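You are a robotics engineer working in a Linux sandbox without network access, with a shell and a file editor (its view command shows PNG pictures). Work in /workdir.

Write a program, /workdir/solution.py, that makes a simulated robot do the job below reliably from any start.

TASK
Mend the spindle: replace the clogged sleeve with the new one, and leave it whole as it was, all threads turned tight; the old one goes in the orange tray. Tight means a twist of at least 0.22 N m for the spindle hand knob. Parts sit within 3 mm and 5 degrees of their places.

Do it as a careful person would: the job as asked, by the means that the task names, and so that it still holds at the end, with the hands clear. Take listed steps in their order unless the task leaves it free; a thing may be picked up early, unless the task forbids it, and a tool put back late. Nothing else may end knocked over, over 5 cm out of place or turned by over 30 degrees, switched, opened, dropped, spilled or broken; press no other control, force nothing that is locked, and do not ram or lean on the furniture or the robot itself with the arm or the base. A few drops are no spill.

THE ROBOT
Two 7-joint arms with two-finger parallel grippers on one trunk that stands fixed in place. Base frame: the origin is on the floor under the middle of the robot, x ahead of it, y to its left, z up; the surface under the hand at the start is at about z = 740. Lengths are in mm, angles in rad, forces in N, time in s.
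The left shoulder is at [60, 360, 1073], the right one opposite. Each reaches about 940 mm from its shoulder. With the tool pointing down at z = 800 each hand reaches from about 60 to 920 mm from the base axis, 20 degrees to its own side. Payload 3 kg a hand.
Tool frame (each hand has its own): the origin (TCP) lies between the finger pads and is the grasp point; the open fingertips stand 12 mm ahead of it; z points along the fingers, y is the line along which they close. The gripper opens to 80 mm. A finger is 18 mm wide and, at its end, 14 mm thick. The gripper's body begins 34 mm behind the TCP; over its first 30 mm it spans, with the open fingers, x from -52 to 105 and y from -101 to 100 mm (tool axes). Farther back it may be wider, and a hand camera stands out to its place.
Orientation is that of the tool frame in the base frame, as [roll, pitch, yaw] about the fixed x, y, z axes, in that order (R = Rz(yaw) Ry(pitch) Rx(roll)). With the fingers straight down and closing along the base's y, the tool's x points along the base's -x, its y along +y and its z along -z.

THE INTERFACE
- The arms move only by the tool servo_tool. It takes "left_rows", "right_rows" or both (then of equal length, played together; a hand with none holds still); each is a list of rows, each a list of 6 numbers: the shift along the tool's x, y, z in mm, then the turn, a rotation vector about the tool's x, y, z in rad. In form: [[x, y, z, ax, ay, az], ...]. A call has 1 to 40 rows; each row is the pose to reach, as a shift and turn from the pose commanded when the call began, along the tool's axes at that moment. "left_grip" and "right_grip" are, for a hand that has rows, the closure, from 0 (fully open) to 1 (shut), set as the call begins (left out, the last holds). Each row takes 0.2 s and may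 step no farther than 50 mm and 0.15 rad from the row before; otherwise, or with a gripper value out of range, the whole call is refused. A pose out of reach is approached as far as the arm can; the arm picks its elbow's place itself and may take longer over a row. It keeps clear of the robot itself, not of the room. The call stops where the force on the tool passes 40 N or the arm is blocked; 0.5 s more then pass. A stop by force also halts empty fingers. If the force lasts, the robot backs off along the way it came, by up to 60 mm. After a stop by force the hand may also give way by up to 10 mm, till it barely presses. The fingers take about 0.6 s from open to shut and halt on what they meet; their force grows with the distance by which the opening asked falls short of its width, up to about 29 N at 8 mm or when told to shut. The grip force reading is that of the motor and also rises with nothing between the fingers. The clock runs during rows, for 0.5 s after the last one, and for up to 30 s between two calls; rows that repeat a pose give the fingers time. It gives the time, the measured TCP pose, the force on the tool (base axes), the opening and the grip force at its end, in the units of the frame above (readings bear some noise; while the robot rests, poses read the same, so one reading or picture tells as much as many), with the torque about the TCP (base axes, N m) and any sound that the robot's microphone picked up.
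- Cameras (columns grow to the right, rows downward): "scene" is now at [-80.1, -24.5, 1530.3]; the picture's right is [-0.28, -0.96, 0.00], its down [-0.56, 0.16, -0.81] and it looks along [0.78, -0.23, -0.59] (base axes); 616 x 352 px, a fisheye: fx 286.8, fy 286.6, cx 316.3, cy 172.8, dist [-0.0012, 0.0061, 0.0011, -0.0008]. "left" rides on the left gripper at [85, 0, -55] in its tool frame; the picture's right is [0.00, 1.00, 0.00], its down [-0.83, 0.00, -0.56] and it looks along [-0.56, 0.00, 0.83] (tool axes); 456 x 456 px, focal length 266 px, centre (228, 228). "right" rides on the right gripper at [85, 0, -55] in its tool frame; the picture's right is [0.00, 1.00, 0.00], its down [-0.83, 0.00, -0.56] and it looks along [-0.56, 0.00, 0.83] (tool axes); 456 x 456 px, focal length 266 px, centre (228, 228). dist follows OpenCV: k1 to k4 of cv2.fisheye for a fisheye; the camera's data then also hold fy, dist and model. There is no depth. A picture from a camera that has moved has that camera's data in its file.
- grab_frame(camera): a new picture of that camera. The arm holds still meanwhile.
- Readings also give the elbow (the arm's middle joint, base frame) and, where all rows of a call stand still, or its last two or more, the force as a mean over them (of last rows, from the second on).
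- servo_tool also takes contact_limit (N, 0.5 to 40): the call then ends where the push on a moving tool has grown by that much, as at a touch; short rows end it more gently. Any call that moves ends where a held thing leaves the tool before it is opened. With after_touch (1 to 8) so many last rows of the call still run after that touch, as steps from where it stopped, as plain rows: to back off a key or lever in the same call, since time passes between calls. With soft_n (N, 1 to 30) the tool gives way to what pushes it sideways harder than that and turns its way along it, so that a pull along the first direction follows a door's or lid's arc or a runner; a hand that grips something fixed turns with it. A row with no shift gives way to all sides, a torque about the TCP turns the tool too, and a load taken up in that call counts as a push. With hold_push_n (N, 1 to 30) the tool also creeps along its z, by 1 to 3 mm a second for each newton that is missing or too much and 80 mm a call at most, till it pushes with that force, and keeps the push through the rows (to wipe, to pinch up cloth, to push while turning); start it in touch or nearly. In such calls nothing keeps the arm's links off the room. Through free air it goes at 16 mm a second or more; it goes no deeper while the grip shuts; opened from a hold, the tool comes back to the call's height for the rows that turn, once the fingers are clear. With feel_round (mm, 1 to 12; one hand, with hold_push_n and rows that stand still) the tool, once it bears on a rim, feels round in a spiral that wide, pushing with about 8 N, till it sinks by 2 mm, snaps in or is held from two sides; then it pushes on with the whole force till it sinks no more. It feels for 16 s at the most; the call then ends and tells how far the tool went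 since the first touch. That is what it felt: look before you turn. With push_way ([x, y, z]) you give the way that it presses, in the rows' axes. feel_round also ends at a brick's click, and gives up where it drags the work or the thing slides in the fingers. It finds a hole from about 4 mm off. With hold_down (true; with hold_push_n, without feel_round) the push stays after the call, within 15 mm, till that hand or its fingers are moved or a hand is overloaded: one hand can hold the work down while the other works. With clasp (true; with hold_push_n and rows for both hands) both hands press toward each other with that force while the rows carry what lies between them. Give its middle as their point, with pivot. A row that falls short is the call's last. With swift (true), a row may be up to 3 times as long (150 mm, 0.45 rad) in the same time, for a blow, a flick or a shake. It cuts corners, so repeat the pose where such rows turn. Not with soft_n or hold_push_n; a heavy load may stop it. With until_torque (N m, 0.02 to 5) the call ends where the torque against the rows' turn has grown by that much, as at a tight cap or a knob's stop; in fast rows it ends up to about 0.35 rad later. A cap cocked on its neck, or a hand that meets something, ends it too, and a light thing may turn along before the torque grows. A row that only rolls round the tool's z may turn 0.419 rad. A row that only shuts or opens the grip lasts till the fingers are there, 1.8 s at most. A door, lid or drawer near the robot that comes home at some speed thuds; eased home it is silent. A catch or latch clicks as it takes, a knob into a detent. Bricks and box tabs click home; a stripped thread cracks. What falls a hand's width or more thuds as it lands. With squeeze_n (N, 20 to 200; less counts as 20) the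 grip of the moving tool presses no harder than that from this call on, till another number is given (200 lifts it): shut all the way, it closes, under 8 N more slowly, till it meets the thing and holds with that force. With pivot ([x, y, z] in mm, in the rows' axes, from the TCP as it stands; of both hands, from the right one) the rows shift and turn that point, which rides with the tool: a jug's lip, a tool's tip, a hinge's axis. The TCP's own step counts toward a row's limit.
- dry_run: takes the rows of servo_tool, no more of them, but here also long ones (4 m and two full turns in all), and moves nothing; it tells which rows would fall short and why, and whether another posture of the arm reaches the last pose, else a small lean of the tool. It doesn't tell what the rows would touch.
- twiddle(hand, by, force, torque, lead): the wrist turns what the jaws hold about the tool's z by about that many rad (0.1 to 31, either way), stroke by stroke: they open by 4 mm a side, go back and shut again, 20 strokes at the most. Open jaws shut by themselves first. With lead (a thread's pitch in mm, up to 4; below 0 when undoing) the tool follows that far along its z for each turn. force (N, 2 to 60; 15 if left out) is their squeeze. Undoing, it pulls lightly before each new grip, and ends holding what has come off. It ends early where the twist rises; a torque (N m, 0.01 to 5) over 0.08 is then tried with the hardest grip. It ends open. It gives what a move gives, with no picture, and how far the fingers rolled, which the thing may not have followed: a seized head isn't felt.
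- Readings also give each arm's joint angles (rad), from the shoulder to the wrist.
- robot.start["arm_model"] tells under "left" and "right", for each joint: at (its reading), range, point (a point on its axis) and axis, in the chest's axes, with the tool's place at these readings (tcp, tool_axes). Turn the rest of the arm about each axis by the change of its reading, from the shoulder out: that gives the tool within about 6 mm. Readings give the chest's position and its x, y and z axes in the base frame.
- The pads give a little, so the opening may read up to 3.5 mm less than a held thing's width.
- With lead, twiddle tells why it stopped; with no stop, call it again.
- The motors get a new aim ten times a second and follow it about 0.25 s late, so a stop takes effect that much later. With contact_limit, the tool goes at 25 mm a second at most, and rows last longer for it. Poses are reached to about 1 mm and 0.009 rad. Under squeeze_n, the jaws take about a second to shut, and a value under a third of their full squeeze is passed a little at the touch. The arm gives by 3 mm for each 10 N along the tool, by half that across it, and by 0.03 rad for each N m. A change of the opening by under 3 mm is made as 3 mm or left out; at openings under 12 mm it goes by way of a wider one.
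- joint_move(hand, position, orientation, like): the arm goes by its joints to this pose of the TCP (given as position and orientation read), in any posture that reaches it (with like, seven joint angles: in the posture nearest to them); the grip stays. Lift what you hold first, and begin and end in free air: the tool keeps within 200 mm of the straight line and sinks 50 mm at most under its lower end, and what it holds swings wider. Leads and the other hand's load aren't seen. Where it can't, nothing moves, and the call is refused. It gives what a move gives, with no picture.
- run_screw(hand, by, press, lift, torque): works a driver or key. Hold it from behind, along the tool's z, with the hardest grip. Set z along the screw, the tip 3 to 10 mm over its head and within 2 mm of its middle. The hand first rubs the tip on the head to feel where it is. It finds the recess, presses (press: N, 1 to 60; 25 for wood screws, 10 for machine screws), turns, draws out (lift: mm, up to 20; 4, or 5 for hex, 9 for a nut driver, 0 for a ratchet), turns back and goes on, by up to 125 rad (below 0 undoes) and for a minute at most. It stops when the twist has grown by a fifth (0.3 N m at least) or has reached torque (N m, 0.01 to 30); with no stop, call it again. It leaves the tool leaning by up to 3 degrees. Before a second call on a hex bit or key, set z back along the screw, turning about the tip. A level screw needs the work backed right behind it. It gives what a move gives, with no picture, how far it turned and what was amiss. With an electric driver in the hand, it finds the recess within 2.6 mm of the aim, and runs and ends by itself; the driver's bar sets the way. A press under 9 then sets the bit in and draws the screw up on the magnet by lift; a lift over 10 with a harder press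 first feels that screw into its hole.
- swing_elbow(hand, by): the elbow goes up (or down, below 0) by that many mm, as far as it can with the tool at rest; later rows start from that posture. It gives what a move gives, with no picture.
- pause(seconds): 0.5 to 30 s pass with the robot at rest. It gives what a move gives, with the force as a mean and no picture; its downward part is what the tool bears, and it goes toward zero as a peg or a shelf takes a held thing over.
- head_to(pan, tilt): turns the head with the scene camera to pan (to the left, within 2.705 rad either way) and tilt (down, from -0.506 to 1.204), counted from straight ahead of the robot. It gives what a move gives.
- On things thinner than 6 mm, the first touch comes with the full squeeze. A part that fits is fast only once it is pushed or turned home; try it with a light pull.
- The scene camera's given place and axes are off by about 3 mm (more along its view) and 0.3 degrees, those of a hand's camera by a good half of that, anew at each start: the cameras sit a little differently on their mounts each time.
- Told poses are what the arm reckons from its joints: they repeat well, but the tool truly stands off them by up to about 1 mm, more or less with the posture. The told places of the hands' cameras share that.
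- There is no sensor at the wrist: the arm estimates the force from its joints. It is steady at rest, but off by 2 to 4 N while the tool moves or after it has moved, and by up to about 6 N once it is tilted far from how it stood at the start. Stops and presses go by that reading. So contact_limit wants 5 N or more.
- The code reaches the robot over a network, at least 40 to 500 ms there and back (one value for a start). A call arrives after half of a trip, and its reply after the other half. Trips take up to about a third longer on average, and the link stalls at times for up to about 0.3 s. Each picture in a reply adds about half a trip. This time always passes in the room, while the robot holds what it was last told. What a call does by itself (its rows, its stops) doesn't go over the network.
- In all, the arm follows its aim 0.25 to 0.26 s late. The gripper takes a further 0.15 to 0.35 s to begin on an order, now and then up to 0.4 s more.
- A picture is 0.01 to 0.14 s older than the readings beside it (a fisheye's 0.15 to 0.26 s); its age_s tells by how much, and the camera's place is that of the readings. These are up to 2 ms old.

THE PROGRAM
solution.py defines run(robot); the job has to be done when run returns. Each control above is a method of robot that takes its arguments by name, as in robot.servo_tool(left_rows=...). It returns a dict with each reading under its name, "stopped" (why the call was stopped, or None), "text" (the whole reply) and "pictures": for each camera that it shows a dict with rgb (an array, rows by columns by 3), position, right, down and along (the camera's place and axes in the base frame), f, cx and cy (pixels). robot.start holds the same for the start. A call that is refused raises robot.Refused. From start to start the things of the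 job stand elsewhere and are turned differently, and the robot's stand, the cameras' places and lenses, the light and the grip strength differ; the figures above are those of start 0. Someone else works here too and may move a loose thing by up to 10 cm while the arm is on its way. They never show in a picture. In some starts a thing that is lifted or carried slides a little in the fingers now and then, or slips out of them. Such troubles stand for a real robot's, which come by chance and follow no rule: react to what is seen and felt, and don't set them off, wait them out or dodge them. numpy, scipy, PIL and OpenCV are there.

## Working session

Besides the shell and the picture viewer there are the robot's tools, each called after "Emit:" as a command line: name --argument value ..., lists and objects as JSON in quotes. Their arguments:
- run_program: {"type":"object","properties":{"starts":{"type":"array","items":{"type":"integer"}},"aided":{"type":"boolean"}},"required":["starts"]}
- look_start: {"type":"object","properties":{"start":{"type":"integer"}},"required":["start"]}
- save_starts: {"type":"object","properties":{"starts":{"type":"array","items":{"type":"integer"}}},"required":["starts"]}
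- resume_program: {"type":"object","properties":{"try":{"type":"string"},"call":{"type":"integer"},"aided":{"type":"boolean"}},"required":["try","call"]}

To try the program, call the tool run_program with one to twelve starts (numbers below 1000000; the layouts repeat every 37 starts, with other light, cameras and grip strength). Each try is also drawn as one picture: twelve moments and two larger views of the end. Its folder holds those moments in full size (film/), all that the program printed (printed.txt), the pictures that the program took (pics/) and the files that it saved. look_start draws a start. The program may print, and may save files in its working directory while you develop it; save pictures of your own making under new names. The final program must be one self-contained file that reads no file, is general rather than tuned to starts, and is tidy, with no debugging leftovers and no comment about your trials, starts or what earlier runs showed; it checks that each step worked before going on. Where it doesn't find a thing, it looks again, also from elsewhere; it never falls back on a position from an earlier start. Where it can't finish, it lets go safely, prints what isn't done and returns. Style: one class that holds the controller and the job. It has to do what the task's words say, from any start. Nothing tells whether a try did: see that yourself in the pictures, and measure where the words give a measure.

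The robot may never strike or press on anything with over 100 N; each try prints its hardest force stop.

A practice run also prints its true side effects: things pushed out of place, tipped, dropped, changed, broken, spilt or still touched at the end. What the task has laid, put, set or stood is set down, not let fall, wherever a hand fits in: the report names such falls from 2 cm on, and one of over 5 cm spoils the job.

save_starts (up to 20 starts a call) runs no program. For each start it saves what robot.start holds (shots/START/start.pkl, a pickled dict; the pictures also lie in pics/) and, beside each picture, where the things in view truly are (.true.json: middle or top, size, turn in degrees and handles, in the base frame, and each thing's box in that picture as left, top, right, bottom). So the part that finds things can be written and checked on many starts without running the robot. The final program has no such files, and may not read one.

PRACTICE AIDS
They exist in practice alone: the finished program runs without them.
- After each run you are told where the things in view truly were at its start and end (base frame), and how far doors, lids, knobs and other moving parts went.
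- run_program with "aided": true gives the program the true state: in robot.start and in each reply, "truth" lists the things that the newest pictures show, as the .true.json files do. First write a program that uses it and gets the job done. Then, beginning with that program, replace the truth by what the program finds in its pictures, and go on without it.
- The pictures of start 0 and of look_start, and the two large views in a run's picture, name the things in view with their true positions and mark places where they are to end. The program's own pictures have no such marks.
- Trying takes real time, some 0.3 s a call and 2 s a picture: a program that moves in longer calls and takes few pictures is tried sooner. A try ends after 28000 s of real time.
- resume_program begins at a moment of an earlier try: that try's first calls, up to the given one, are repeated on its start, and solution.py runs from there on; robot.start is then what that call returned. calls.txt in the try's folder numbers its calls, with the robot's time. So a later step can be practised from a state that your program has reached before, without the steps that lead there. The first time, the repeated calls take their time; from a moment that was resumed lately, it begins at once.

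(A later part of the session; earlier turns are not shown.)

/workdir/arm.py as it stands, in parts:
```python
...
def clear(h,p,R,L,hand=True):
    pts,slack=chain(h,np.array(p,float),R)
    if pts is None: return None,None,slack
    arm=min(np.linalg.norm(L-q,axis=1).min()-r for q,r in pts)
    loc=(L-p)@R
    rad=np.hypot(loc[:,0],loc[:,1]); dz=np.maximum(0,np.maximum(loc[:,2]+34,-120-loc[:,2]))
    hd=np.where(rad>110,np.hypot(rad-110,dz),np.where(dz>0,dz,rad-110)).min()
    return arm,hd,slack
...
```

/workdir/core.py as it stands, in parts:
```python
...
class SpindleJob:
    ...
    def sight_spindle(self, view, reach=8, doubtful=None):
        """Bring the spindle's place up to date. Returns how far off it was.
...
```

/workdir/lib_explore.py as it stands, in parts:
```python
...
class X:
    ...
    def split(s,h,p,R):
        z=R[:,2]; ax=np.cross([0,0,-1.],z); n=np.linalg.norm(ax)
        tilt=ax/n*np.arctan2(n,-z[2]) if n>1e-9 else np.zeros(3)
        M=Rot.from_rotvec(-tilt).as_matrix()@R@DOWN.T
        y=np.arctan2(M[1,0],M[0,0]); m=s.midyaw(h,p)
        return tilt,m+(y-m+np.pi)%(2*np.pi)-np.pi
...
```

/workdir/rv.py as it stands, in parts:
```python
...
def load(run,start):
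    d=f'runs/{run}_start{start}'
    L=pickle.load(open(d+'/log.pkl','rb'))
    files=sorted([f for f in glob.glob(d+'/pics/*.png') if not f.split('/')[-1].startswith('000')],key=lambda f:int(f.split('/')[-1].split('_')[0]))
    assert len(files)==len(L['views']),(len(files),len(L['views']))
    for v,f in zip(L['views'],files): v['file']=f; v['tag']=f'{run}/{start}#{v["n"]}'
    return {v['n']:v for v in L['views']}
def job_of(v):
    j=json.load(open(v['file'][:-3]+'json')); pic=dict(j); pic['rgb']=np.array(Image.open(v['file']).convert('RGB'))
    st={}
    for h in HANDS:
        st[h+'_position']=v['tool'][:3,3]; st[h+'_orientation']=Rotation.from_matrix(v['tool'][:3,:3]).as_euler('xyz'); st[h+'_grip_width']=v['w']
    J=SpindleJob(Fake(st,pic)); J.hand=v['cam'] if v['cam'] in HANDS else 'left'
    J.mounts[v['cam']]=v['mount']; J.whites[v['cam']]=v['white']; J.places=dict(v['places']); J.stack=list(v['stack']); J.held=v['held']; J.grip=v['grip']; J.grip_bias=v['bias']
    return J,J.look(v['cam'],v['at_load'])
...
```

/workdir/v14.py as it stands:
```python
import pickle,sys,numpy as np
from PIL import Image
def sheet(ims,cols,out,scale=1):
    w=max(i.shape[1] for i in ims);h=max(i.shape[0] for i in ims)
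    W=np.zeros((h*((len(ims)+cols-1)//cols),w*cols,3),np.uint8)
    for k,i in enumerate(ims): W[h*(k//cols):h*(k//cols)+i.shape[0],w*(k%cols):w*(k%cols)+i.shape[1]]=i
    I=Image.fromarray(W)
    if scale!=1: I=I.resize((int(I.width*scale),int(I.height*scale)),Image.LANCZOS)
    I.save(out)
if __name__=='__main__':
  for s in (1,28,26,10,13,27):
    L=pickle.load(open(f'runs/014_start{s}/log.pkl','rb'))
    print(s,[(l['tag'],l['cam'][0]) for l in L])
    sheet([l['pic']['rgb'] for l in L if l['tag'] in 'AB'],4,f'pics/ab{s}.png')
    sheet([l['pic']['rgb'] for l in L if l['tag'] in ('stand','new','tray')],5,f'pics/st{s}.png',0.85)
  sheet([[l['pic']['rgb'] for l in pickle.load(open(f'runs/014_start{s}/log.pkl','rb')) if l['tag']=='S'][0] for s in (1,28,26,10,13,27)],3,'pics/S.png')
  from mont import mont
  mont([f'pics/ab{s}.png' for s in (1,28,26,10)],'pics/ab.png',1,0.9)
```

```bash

    def check_load(self):
        """Look whether the held part has slid in the fingers and allow for it. True if it has."""
        agreed, seen = self.sight_load(self.look(at_load=True))
        grip = inverse(self.grip_bias) @ seen
        change = as_row(inverse(self.grip) @ grip)
        slid = agreed > 0.35 and (np.linalg.norm(change[:3]) > 1.0 or np.linalg.norm(change[3:]) > 0.035)
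        if slid:
            self.grip = grip
        return slid

    def view_spindle(self, height, twist):
        """A view from straight above the spindle."""
        place = self.places["stand"][:3, 3]
        above = frame((*place[:2], TABLE + height), (0, 0, middle_yaw(self.hand, place) + twist)) @ DOWN
        self.travel(within_reach(self.hand, above))
        return self.look()

    def find_spindle(self, doubtful=None):
        """Measure the spindle from above, looking for it if it has been moved."""
        for _ in range(4):
            view = self.view_spindle(220 if self.held else 190, 0.8)
            try:
                if self.sight_spindle(view, 20, doubtful) < 4:
                    return view
            except RuntimeError:
                hand = self.hand
                self.search_stand()
                self.use(hand)
        raise LookupError("the spindle could not be measured")

    def calibrate(self):
        """Choose the hand for the spindle; measure the spindle and that hand's camera from all round."""
        for _ in range(3):
            stand = self.places["stand"]
            ratings = {hand: min(merit(hand, frame((*stand[:2, 3], TABLE + height),
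                                                   (0, 0, middle_yaw(hand, stand[:3, 3]))) @ DOWN,
                                       self.cloud(["stand", *self.stack], hand), 80) for height in (95, 150))
                       + 0.02 * HANDS[hand] * stand[1, 3] for hand in HANDS}
            self.main = max(ratings, key=ratings.get)
            self.use(self.main)
            self.find_spindle()
            if np.linalg.norm(self.places["stand"][:3, 3] - stand[:3, 3]) < 30 and self.fit_mount(
                    [self.view_spindle(*place) for place in CALIBRATION]):
                return
        raise LookupError("the spindle could not be measured")

    def fit_mount(self, views):
        """Fit the spindle's place and the camera's mount to views from all round. True if they agree."""
        spindle = [(name, self.places[name]) for name in ("stand", *self.stack) if name != "knob"]
        shifts = np.concatenate([slide_search([view], spindle, [], 20)[1][:2, 3] for view in views[:4]])
        effects = np.concatenate([np.c_[np.eye(2), -view["pose"][:2, :2]] for view in views[:4]])
        guess = np.linalg.lstsq(effects, shifts, rcond=None)[0]
        stand, first = frame((*guess[:2], 0)) @ self.places["stand"], frame((*guess[2:], 0))
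        views = [{**view, "pose": view["pose"] @ first} for view in views]
        stand = max((stand @ yawed(turn) for turn in np.arange(12) * SIXTH / 12), key=lambda pose: slide_search(
            views[:4], [("knob", raised(pose, SEATS["knob"]))], [], 1.2)[0])
        spindle = [(name, raised(stand, SEATS.get(name, 0))) for name in ("stand", *self.stack)]
        agreed, motion, mount = fit_edges(views, spindle, [], stand, (3, 3, 0, 0, 0, 0.2),
                                          (2, 2, 2, 0.003, 0.003, 0.003))
        if agreed < 0.55:
            return False
        self.places.update({name: motion @ pose for name, pose in spindle})
        self.mounts[self.hand] = self.mounts[self.hand] @ first @ mount
        return True

    # ------------------------------------------------------------ choosing grips and places

    def best_grip(self, hand, name, pose, holds, without=()):
        """The best of these holds for a hand on a part, as (merit, part's pose in the tool, part's pose).

        A lying sleeve or collar may be taken by either end; that end is then its top.
        """
        cloud, poses = self.cloud([name, *without], hand), [pose]
        if pose[2, 2] < 0.5 and name not in UPTURNED:
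            poses.append(pose @ frame((0, 0, SHAPES[name]["height"]), (0, np.pi, 0)))
        spins = np.arange(6) * SIXTH if name == "knob" else np.arange(12) * np.pi / 6
        return max(((merit(hand, end @ yawed(spin) @ hold, cloud, wide_for(name, pose))
                     - 0.3 * (hold[2, 3] - holds[0][2, 3]), inverse(yawed(spin) @ hold), end)
                    for hold in holds for end in poses for spin in spins), key=lambda option: option[0])

    def best_setting(self, hand, name, grip, seat, without=(), count=12):
        """The best turn in which to stand a part with this grip on a seat, as (merit, part's pose)."""
        cloud = self.cloud([name, *without], hand)
        poses = [seat @ yawed(turn) for turn in np.arange(count) * 2 * np.pi / count]
        return max(((merit(hand, pose @ inverse(grip), cloud, wide_for(name)), pose) for pose in poses),
                   key=lambda option: option[0])

    def best_spot(self, taker, holds):
        """Where on the table to stand the held part, so that `taker` can take it in one of these holds."""
        name, radius = self.held, SHAPES[self.held]["radius"]
        cells = np.argwhere(self.free[::2, ::2] > radius + 12) * 2
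        spots, on_mat = GRID[tuple(cells.T)], self.mat[tuple(cells.T)] > radius + 8
        cloud = self.cloud(["parked hand"])
        room = cdist(spots, cloud[cloud[:, 2] < TABLE + 70, :2]).min(1) - radius
        away = np.linalg.norm(spots - self.places["stand"][:2, 3], axis=1)
        liking = (25 if name == "flange" else 10) * on_mat + 0.3 * np.minimum(room, 50) - 0.12 * away
        liking += 2 * np.minimum(self.free[tuple(cells.T)] - radius - 30, 0)
        for hand in (self.hand, taker):
            liking[np.linalg.norm(spots - shoulder(hand)[:2], axis=1) > 880] = -np.inf
        if "sleeve" not in name:
            liking += 8 * np.clip(HANDS[self.main] * spots[:, 1] / 100, -1, 1)
        liking[(room < 22) | (away < 95 + radius)] = -np.inf
        liking[np.linalg.norm(spots - self.places["tray"][:2, 3], axis=1) < 80] = -np.inf
        if "leaflet" in self.places:
            liking[apply(inverse(self.places["leaflet"]), np.c_[spots, away])[:, 1] > -96] -= 60
        best = (-np.inf, None)
        for k in np.argsort(-liking):
            if liking[k] + 58 < best[0] or liking[k] == -np.inf:
                break
            rating, pose = self.best_setting(self.hand, name, self.grip, frame((*spots[k], TABLE)), count=6)
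            if rating > 0 and rating + liking[k] > best[0]:
                rating = min(rating, self.best_grip(taker, name, pose, holds)[0])
                if rating > 0 and rating + liking[k] > best[0]:
                    best = (rating + liking[k], pose)
        if best[1] is None:
            raise RuntimeError(f"there is no room to stand the {name}")
        return best[1]

    def tray_setting(self, hand, grip):
        return self.best_setting(hand, "old sleeve", grip, raised(self.places["tray"], 4), ["tray"])

    def tray_plan(self):
        """The hand that puts the old sleeve in the tray, and the holds in which it can do so."""
        holds = LOOSE["old sleeve"][:5]
        ratings = {hand: [self.tray_setting(hand, inverse(hold))[0] for hold in holds] for hand in HANDS}
        hand = max(HANDS, key=lambda hand: ratings[hand][0] + 12 * (hand == self.main))
        least = min(20, max(ratings[hand]))
        return hand, [hold for hold, rating in zip(holds, ratings[hand]) if rating >= least]

    # ------------------------------------------------------------ taking and setting down

    def grasp(self, hand, name, holds):
        """Go to a part on the spindle or the table, look at it from close by and grip it."""
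        self.use(hand)
        mounted = name in self.stack
        spindle = ["stand", *self.stack] if mounted else []
        for _ in range(4):
            rating, grip, pose = self.best_grip(hand, name, self.places[name], holds, spindle)
            if rating < 0:
                raise RuntimeError(f"the {name} cannot be reached")
            self.places[name], way = pose, way_up(pose)
            above = max(30, TABLE + SHAFT_TOP + 25 - (pose @ inverse(grip))[2, 3]) if mounted else 55
            self.travel(within_reach(hand, frame(above * way) @ pose @ inverse(grip)))
            view = self.look()
            if (self.sight_spindle(view) if mounted else self.sight_part(name, view)) < 4:
                break
        if mounted and self.sight_mounted(name, view) is None:
            raise RuntimeError(f"the {name} is not on the spindle")
        pose = self.places[name]
        if mounted:
            pose = nearest_turn(pose, self.pose() @ grip, SIXTH if name == "knob" else 0.01)
            pose[:2, 3] = self.places["stand"][:2, 3]
        tool = pose @ inverse(grip)
        self.glide(frame(min(above, 25) * way) @ tool, 12, wide_for(name, pose))
        self.glide(tool, 5, contact_limit=9)
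        if np.linalg.norm(self.pose()[:3, 3] - tool[:3, 3]) > 3:
            raise RuntimeError(f"the fingers met something above the {name}")
        self.settle(tool)
        upright = mounted or is_standing(pose)
        self.shut_jaws(name, upright and holds is EXACT[name])
        self.measure_grip(name, upright)

    def measure_grip(self, name, upright):
        """Measure how a part that has just been gripped sits in the jaws.

        Of one known to stand upright, what the camera makes of it is noted as the camera's bias.
        """
        tool = self.pose()
        grip = inverse(tool) @ self.places[name]
        grip[1, 3] -= apply(grip, [0, 0, GRIPS[name][0]])[1]
        self.held, self.grip, self.grip_bias = name, grip, np.eye(4)
        view = self.look(at_load=True)
        if upright:
            motion = fit_edges([view], [(name, tool @ grip)], self.bodies(), frame(tool[:3, 3]), (1, 1, 0, 0, 0, 0))[1]
            self.grip = inverse(tool) @ motion @ tool @ grip
            self.grip_bias = self.sight_load(view, True)[1] @ inverse(self.grip)
        else:
            self.grip = self.sight_load(view, True)[1]

    def take(self, hand, name, holds):
        """Grip a part and lift it clear of the spindle or the table."""
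        self.grasp(hand, name, holds)
        lift = 25 * way_up(self.places[name])
        if name in self.stack:
            if name == "knob":
                self.unscrew()
            self.stack.remove(name)
            lift = (0, 0, SHAFT_TOP + 12 - self.foot_height())
        if not self.glide(frame(lift) @ self.aims[hand], 5):
            raise RuntimeError(f"the {name} does not come free")

    def hand_over(self):
        """Pass a part that is held by its foot to the other hand, which then has it by its top."""
        name, giver, taker = self.held, self.hand, other_hand(self.hand)
        self.travel(meeting_pose(giver, 150, 0, -np.pi / 2))
        self.check_load()
        self.glide(meeting_pose(giver, 0, np.pi / 2, -np.pi / 2), 25)
        part, waiting = self.pose() @ self.grip, meeting_pose(taker, 120, np.pi / 2, 0)
        tool = nearest_turn(part, waiting @ inverse(EXACT[name][0]), SIXTH if name == "knob" else 0.01) @ EXACT[name][0]
        self.hand, self.held = taker, None
        try:
            self.glide(waiting, opening=wide_for(name) + 10)
            self.glide(tool @ frame((0, 0, -30)), 15)
            self.glide(tool, 4, contact_limit=10)
            self.shut_jaws(name, False)
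        except RuntimeError:
            self.withdraw(80)
            self.hand, self.held = giver, name
            raise
        grip, self.hand = inverse(self.pose()) @ part, giver
        self.withdraw(80)
        self.hand, self.held, self.grip, self.grip_bias = taker, name, grip, np.eye(4)
        self.glide(meeting_pose(taker, 150, 0, 0), 25)
        self.grip = self.sight_load(self.look(at_load=True), True)[1]

    def withdraw(self, opening):
        """Open the jaws, draw back from the other hand and park."""
        self.open_jaws(opening)
        self.glide(self.aims[self.hand] @ frame((0, 0, -120)), 15)
        self.glide(parking_pose(self.hand))

    def let_go(self, pose):
        """Open the jaws, leaving the held part at this pose, and rise clear of it."""
        name = self.held
        self.open_jaws(wide_for(name))
        self.places[name] = pose
        self.rise(max(45, (TABLE + SHAFT_TOP + 25) * (name in self.stack) - self.pose()[2, 3]))

    def set_down(self, pose):
        """Lower the held part from just above this pose and let go. False if something is in its way."""
        for _ in range(3):
            self.check_load()
            self.glide(raised(pose @ inverse(self.grip), 12), 5, contact_limit=8)
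            self.glide(raised(pose @ inverse(self.grip), -1.5), 2, contact_limit=6)
            if self.foot_height() > pose[2, 3] - TABLE + 2.5:
                self.check_load()
            if self.foot_height() < pose[2, 3] - TABLE + 4:
                name = self.held
                self.let_go(pose)
                self.sight_part(name, self.look())
                return True
            self.rise(15)
        return False

    def put_aside(self, taker, holds):
        """Stand the held part on a free spot of the table."""
        name = self.held
        self.check_load()
        for _ in range(4):
            pose = self.best_spot(taker, holds)
            self.travel(raised(pose @ inverse(self.grip), 30))
            around = apply(pose, ring(SHAPES[name]["radius"] + 6, 0, 24))
            if covers(self.look(), ("mat", "white"), around, 0.5) and self.set_down(pose):
                return
            self.free[grid_distance(pose[:3, 3]) < 60] = 0
        raise RuntimeError(f"no free spot was found for the {name}")

    def put_in_tray(self):
        self.check_load()
        rating, pose = self.tray_setting(self.hand, self.grip)
        if rating < 0:
            raise RuntimeError("the tray is out of this hand's reach")
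        self.travel(raised(pose @ inverse(self.grip), 55))
        floor = apply(self.places["tray"], PATTERNS["tray"][0][2])
        if not covers(self.look(), ("orange",), floor, 0.7) or not self.set_down(pose):
            raise RuntimeError("the tray is not where it was")

    def in_tray(self, name):
        middle = apply(inverse(self.places["tray"]), middle_of(name, self.places[name])[:3, 3])
        return bool(np.all(np.abs(middle) < (45, 55, 38)))

    # ------------------------------------------------------------ work on the spindle

    def over_shaft(self, turn, height, trial=0):
        """Tool pose that holds the part upright on the spindle's axis, its foot at this height.

        Later trials lie on a spiral round the axis.
        """
        aside = 0.45 * np.sqrt(trial) * np.array([np.cos(2.4 * trial), np.sin(2.4 * trial)])
        return frame((*(self.places["stand"][:2, 3] + aside), TABLE + height), (0, 0, turn)) @ inverse(self.grip)

    def line_up(self, turn, height):
        """Hold the part over the shaft, checking both by eye."""
        for _ in range(4):
            self.settle(self.over_shaft(turn, height))
            slid = self.check_load()
            if self.sight_spindle(self.look()) < 1.0 and not slid:
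                break
        self.settle(self.over_shaft(turn, height))

    def bring_over_shaft(self, twist=None):
        """Carry the held part over the shaft. Returns the turn about the axis in which it is held."""
        self.check_load()
        stand = frame(self.places["stand"][:3, 3])
        pose = self.best_setting(self.hand, self.held, self.grip, raised(stand, SEATS[self.held]),
                                 ["stand", *self.stack], 24)[1]
        turn = np.arctan2(pose[1, 0], pose[0, 0])
        if twist is not None:
            turn += middle_yaw(self.hand, stand[:3, 3]) + twist - split_pose(self.hand, pose @ inverse(self.grip))[5]
        self.travel(self.over_shaft(turn, SHAFT_TOP + 25))
        self.check_load()
        self.sight_spindle(self.look(), 14)
        self.line_up(turn, SHAFT_TOP + 5)
        return turn

    def lowest_foot(self):
        """How low the held part can be brought on the spindle."""
        return max(SEATS[self.held], SLEEVE_STOP - inverse(self.grip)[2, 3])

    def slip_on(self):
        """Put the held sleeve, flange or collar on the spindle, down to its seat.

        Where it catches on an edge, it is lifted a little and lowered again just beside.
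        """
        name = self.held
        turn = self.bring_over_shaft()
        if "sleeve" in name:
            self.glide(self.over_shaft(turn, DRUM_TOP + 8), 4, contact_limit=8)
            self.line_up(turn, DRUM_TOP + 5)
        for trial in range(24):
            if trial:
                self.glide(self.over_shaft(turn, self.foot_height() + 2, trial), 3)
            self.glide(self.over_shaft(turn, self.lowest_foot() - 0.8, trial), 2, contact_limit=6 + trial / 3)
            if self.foot_height() > self.lowest_foot() + 2 and trial % 6 == 0:
                self.check_load()
            if self.foot_height() < self.lowest_foot() + 2:
                break
        else:
            raise RuntimeError(f"the {name} does not go on")
        self.stack.append(name)
        self.glide(raised(self.pose(), 0.7))
        self.let_go(raised(self.places["stand"], SEATS[name]))
        view = self.look()
        self.sight_spindle(view, doubtful=name)
        if self.sight_mounted(name, view) is None or not self.is_seated(name):
            raise RuntimeError(f"the {name} is not on its seat")

    def is_seated(self, name):
        return name in self.stack and abs(self.places[name][2, 3] - TABLE - SEATS[name]) < 2.5

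    def turn_knob(self, angle, step, **options):
        """Turn the held knob about the spindle's axis, following the thread. True unless stopped."""
        axis = frame((*self.places["stand"][:2, 3], 0))
        count = int(np.ceil(abs(angle) / step))
        for done in range(0, count, 40):
            aim, rows = self.aims[self.hand], []
            for part in np.arange(1, min(40, count - done) + 1) * angle / count:
                rise = part * PITCH / (2 * np.pi)
                if step > 0.15:
                    rows.append(np.array([0, 0, -rise, 0, 0, -part]))
                else:
                    goal = raised(axis @ yawed(part) @ inverse(axis) @ aim, rise)
                    rows.append(np.r_[(inverse(aim) @ goal)[:3, 3], part * aim[2, :3]])
            if not self.servo(rows, **options):
                return False
        return True

    def regrip_knob(self, twist):
        """Let go of the knob on its thread, roll to about this twist and grip it again.

        Returns the knob's height over its seat.
        """
        self.places["knob"] = raised(self.places["stand"], self.foot_height())
        self.open_jaws(wide_for("knob"))
        angle = SIXTH * np.trunc((twist - self.twist()) / SIXTH + 0.04 * np.sign(twist))
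        if angle:
            count = int(abs(angle) / 0.4) + 1
            self.servo([np.array([0, 0, 0, 0, 0, -angle * k / count]) for k in range(1, count + 1)])
        view = self.look()
        self.sight_spindle(view, 3)
        rise = self.sight_mounted("knob", view)
        if rise is None:
            raise RuntimeError("the knob is not on the shaft")
        knob = nearest_turn(self.places["knob"], self.pose() @ inverse(EXACT["knob"][0]), SIXTH)
        knob[:2, 3] = self.places["stand"][:2, 3]
        self.settle(knob @ EXACT["knob"][0])
        self.shut_jaws("knob")
        self.held, self.grip = "knob", inverse(self.pose()) @ knob
        return rise

    def unscrew(self):
        """Undo the held knob till it is off its thread. The first turn presses the stand down."""
        if self.foot_height() < SHAFT_TOP - 3 or not self.comes_free():
            highest, idle = -np.inf, 0
            while idle < 3:
                rise = self.regrip_knob(-ROLL_RANGE)
                highest, idle = max(highest, rise), (idle + 1) * (rise < highest + 0.4)
                if rise < 0.7:
                    self.tight_height = SEATS["knob"] + rise
                    self.press(8)
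                    self.turn_knob(SIXTH, 0.1)
                    self.press(0)
                self.turn_knob(ROLL_RANGE - self.twist(), 0.4)
                if rise > 4 and self.comes_free():
                    break
            else:
                raise RuntimeError("the knob does not come off")
        self.grip_bias = np.eye(4)
        self.grip_bias = self.sight_load(self.look(at_load=True), True)[1] @ inverse(self.grip)

    def start_thread(self):
        """Set the held knob on the shaft and turn it till its thread has caught."""
        for trial in range(6):
            turn = self.bring_over_shaft(ROLL_RANGE)
            self.glide(self.over_shaft(turn, SHAFT_TOP - 3.5, 2 * trial), 1.0, contact_limit=6)
            self.press(3)
            self.turn_knob(-2 * ROLL_RANGE, 0.14)
            self.press(0)
            if not self.comes_free():
                self.stack.append("knob")
                return
            self.rise(20, 5)
        raise RuntimeError("the knob's thread does not catch")

    def tighten(self):
        """Run the held knob down its thread and twist it home."""
        lowest, idle = np.inf, 0
        while idle < 4:
            left = (self.regrip_knob(ROLL_RANGE) + SEATS["knob"] - self.tight_height) / PITCH * 2 * np.pi
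            lowest, idle = min(lowest, left), (idle + 1) * (left > lowest - 1.5)
            quick = min(left - 3.5, self.twist() + ROLL_RANGE)
            if quick > 0.3:
                self.turn_knob(-quick, 0.4)
            while self.twist() + ROLL_RANGE > 0.8:
                if self.turn_knob(0.6 - ROLL_RANGE - self.twist(), 0.07, until_torque=0.4):
                    break
                if self.twist_home():
                    self.let_go(self.pose() @ self.grip)
                    return
        raise RuntimeError("the knob does not get tight")

    def twist_home(self):
        """Turn on in small steps while the twist grows. True once it is well over what is asked."""
        twists, tight = [], False
        self.press(7)
        for count in range(1, int((self.twist() + ROLL_RANGE) / 0.04)):
            self.turn_knob(-0.04, 0.1)
            twists.append(self.reading("ft_torque")[2])
            tight = count >= 4 and np.mean(twists[-4:]) > 0.55
            if tight or count >= 7 and np.mean(twists[-4:]) < 0.25:
                break
        self.press(0)
        return tight

    # ------------------------------------------------------------ the steps

    def fetch(self, name, hand, holds):
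        """Get a part into a hand in one of these holds.

        One that cannot be taken so where it lies is first stood on a better spot.
        """
        for _ in range(0 if name in self.stack else 3):
            pose = self.places[name]
            others = UPTURNED[name] if is_upturned(name, pose) else LOOSE[name]
            rating, helper = max((self.best_grip(either, name, pose, others)[0], either) for either in HANDS)
            if "sleeve" in name or is_standing(pose):
                if self.best_grip(hand, name, pose, holds)[0] > np.clip(rating - 10, 0, 25):
                    break
            self.take(helper, name, others)
            if is_upturned(name, pose):
                self.hand_over()
            self.put_aside(hand, holds)
        self.take(hand, name, holds)

    def remove(self, name):
        if name in self.stack:
            self.take(self.main, name, EXACT[name])
            self.put_aside(self.main, EXACT[name])

    def scrap(self, name):
        hand, holds = self.tray_plan()
        if name in self.stack:
            self.take(self.main, name, EXACT[name])
            if hand != self.main:
                self.put_aside(hand, holds)
        if not self.held and not self.in_tray(name):
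            self.fetch(name, hand, holds)
        if self.held:
            self.put_in_tray()

    def mount(self, name):
        if not self.is_seated(name):
            self.fetch(name, self.main, EXACT[name])
            self.slip_on()

    def fasten(self, name):
        if name in self.stack:
            self.grasp(self.main, name, EXACT[name])
            if self.comes_free():
                self.stack.remove(name)
                self.rise(20, 5)
        else:
            self.fetch(name, self.main, EXACT[name])
        if name not in self.stack:
            self.start_thread()
        self.tighten()
        view = self.find_spindle()
        if self.sight_mounted(name, view) is None or not self.is_seated(name):
            raise RuntimeError("the knob is not down on the collar")

    def confirm_scrapped(self, name):
        self.search_tray()
        self.search_part(name)
        self.scrap(name)

    def back_off(self):
        """Let go of anything that is fast and rise clear of the spindle."""
        self.press(0)
        if self.held and (self.held in self.stack or not self.comes_free()):
            self.places[self.held] = self.pose() @ self.grip
            self.held = None
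        if not self.held:
            self.open_jaws(min(80, self.reading("grip_width") + 20))
        clear = SHAFT_TOP + 25 - (self.foot_height() if self.held else self.pose()[2, 3] - TABLE)
        near = np.linalg.norm(self.pose()[:2, 3] - self.places["stand"][:2, 3]) < 60
        self.rise(max(clear * near, 30), 8)

    def recover(self, name):
        """Free the hand, then see anew where the spindle is, and whether the part is on it or where else."""
        stand = self.places["stand"]
        self.back_off()
        if self.held:
            if self.hand == self.main:
                self.find_spindle()
            self.put_aside(self.hand, LOOSE[name])
        last = self.places.get(name, stand)
        self.stack = [part for part in self.stack if part != name]
        on_top = all(SEATS[part] < SEATS[name] for part in self.stack)
        if on_top:
            self.stack.append(name)
            self.places[name] = raised(self.places["stand"], SEATS[name])
        self.use(self.main)
        view = self.find_spindle(name)
        if on_top and self.sight_mounted(name, view, anywhere=True) is None:
            self.stack.remove(name)
        if name not in self.stack:
            self.places[name] = last
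            self.search_part(name)
        if name == "old sleeve":
            self.search_tray()
        if np.linalg.norm(self.places["stand"][:3, 3] - stand[:3, 3]) > 30:
            self.calibrate()

    def attempt(self, step, name):
        for count in range(6):
            try:
                if count:
                    self.recover(name)
                return step(name)
            except RuntimeError as trouble:
                print(f"Trouble: {trouble}.")
        raise LookupError(f"the {name} could not be dealt with")

    def leave(self):
        """Set down what the hand still holds, and park."""
        try:
            if self.held:
                self.back_off()
            if self.held:
                self.put_aside(self.hand, LOOSE[self.held])
        except RuntimeError as trouble:
            print(f"Trouble: {trouble}.")
        if self.held:
            self.held, depth = None, self.foot_height()
            self.glide(raised(self.aims[self.hand], -depth), 4, contact_limit=8)
        self.open_jaws(80)
        self.rise(1130 - self.pose()[2, 3], 25)
        self.glide(parking_pose(self.hand))

    def run(self):
        steps = [(self.remove, "knob"), (self.remove, "collar"), (self.remove, "flange"),
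                 (self.scrap, "old sleeve"), (self.mount, "new sleeve"), (self.mount, "flange"),
                 (self.mount, "collar"), (self.fasten, "knob"), (self.confirm_scrapped, "old sleeve")]
        try:
            for self.hand in HANDS:
                self.leave()
            self.find_things()
            self.calibrate()
            self.search_part("new sleeve")
            while steps:
                self.attempt(*steps[0])
                del steps[0]
            self.travel(parking_pose(self.hand))
        except (LookupError, RuntimeError) as trouble:
            print(f"Stopping: {trouble}. Not done:",
                  ", ".join(f"{step.__name__.replace('_', ' ')} {name}" for step, name in steps) or "parking")
            self.leave()
        else:
            print("The new sleeve is on, the knob is tight and the old sleeve is in the tray.")


def run(robot):
    SpindleJob(robot).run()
EOF
python - <<'EOF'
p='/workdir/src/a_head.py'; s=open(p).read()
s=s.replace('''GRID_STEP = 5.0
''','''# Heights and wrist twists from which the spindle is measured.
CALIBRATION = ((190, 0.8), (190, 2.3), (190, -0.8), (190, -2.3), (162, -2.3), (162, 0.8))
GRID_STEP = 5.0
''')
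s=s.replace('''def ring(radius''','''def nearest_turn(pose, like, step):
    """This pose, turned about its own z by whole steps till it is most like the other."""
    change = inverse(pose) @ like
    return pose @ yawed(step * np.round(np.arctan2(change[1, 0], change[0, 0]) / step))


def grid_distance(point):
    return np.linalg.norm(GRID - point[:2], axis=-1)


def ring(radius''',1)
s=s.replace('''        best[np.linalg.norm(GRID - GRID[i, j], axis=-1) < 30] = -1''','''        best[grid_distance(GRID[i, j]) < 30] = -1''')
s=s.replace('''def is_inside(name, points):''','''def way_up(pose):
    """The direction from which a part is approached: along its axis, unless it has fallen over."""
    return pose[:3, 2] if pose[2, 2] > 0.8 else np.array([0, 0, 1.0])


def entry_height(name):
    """The height at which a part meets the drum or the shaft."""
    return DRUM_TOP if "sleeve" in name else SHAFT_TOP


def is_inside(name, points):''')
s=s.replace('''def match_pattern(''','''def covers(view, colours, points, share):
    """Whether these colours cover this share of the points, as far as the view shows them."""
    hits, seen = np.sum([colour_share([view], colour, points[None]) for colour in colours], 0)
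    return np.sum(seen * (hits < 0.3)) / len(colours) < (1 - share) * seen.sum() / len(colours) + 1


def shows_colour(views, name, pose):
    """Whether the part's outer wall has its own colour where the cameras see it."""
    shape = SHAPES[name]
    points = apply(pose, ring(shape["radius"] - 1, shape["height"] * 0.7, 24))
    share = colour_share(views, PATTERNS[name][0][0], points[None])[0][0]
    return name == "flange" or np.sort(share)[-5] > 0.25


def match_pattern(''')
s=s.replace('''    hits, seen = np.sum([colour_share([view], colour, points[None]) for colour in colours], 0)
    return np.sum(seen * (hits < 0.3)) / len(colours) < (1 - share) * seen.sum() / len(colours) + 1
''','''    pixels = project(view, points[None])
    hits, seen = sum(sample(colour_map(view, colour), pixels) for colour in colours), sample(view["open"], pixels)
    return np.sum(seen * (hits < 0.3)) < (1 - share) * seen.sum() + 1
''')
open(p,'w').write(s)
p='/workdir/src/c_debug.py'; s=open(p).read()
s=s.replace("'tray_seat',","'tray_setting','lookers','rise','lowest_foot','is_seated','candidates','press',").replace("'near_spindle',","").replace("'tray_hand'","'xx'")
s=s.replace("""    if isinstance(x,(tuple,list)):""","""    if isinstance(x,list) and x and isinstance(x[0],np.ndarray): return '[%d holds]'%len(x)
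    if isinstance(x,(tuple,list)):""")
open(p,'w').write(s)
EOF
./build.sh && python -c "
from core import *
for n in LOOSE: print(n,[(round(h[2,3],1),round(float(np.arccos(-h[2,2])),2)) for h in LOOSE[n]])
"
```

```text
1617 core.py
old sleeve [(np.float64(58.0), 0.58), (np.float64(54.0), 0.0), (np.float64(56.4), 0.3), (np.float64(56.4), 0.3), (np.float64(57.5), 0.55), (np.float64(57.5), 0.8), (np.float64(56.9), 1.0), (np.float64(42.0), 0.0), (np.float64(44.4), 0.3), (np.float64(44.4), 0.3), (np.float64(45.5), 0.55), (np.float64(45.5), 0.8), (np.float64(44.9), 1.0)]
new sleeve [(np.float64(56.0), 0.58), (np.float64(54.0), 0.0), (np.float64(56.4), 0.3), (np.float64(56.4), 0.3), (np.float64(57.5), 0.55), (np.float64(57.5), 0.8), (np.float64(56.9), 1.0), (np.float64(42.0), 0.0), (np.float64(44.4), 0.3), (np.float64(44.4), 0.3), (np.float64(45.5), 0.55), (np.float64(45.5), 0.8), (np.float64(44.9), 1.0)]
flange [(np.float64(17.8), 0.0), (np.float64(17.8), 0.0), (np.float64(20.2), 0.3), (np.float64(20.2), 0.3), (np.float64(21.3), 0.55), (np.float64(21.3), 0.8), (np.float64(20.7), 1.0)]
collar [(np.float64(14.0), 0.0), (np.float64(14.0), 0.0), (np.float64(16.4), 0.3), (np.float64(16.4), 0.3), (np.float64(17.5), 0.55), (np.float64(17.5), 0.8), (np.float64(17.5), 0.8)]
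knob [(np.float64(22.5), 0.0), (np.float64(22.5), 0.0), (np.float64(24.9), 0.3), (np.float64(24.9), 0.3), (np.float64(26.0), 0.55), (np.float64(26.0), 0.8), (np.float64(25.4), 1.0), (np.float64(26.0), 0.55), (np.float64(26.0), 0.8), (np.float64(25.4), 1.0)]
```

```bash
cd /workdir && cat > t11.py <<'EOF'
from rv import *
import core
_f=core.fit_edges; Q=[]
def f(*a,**k):
    r=_f(*a,**k); Q.append(r[0]); return r
core.fit_edges=f
out=[]
for d in sorted(glob.glob('runs/01[4-9]_start*')):
    run,s=d[5:8],int(d.split('start')[1])
    try: V=load(run,s)
    except Exception as e: continue
    for n,v in V.items():
        if 'stand' in v['places'] and v['cam']!='scene' and abs(v['tool'][2,3]-930)<3:
            J,view=job_of(v); Q.clear()
            try: e=J.sight_spindle(view,20)
            except RuntimeError: e=-1
            out.append('%s/%d q%.2f e%.0f'%(run,s,Q[-1],e)); break
print('; '.join(out))
EOF
python t11.py
```

```text
017/1 q0.78 e3; 017/2 q0.67 e1; 017/45 q0.66 e6; 017/73 q0.70 e2; 019/1 q0.78 e3; 019/10 q0.68 e4; 019/2 q0.66 e1; 019/28 q0.71 e2; 019/45 q0.66 e6; 019/73 q0.71 e1
```

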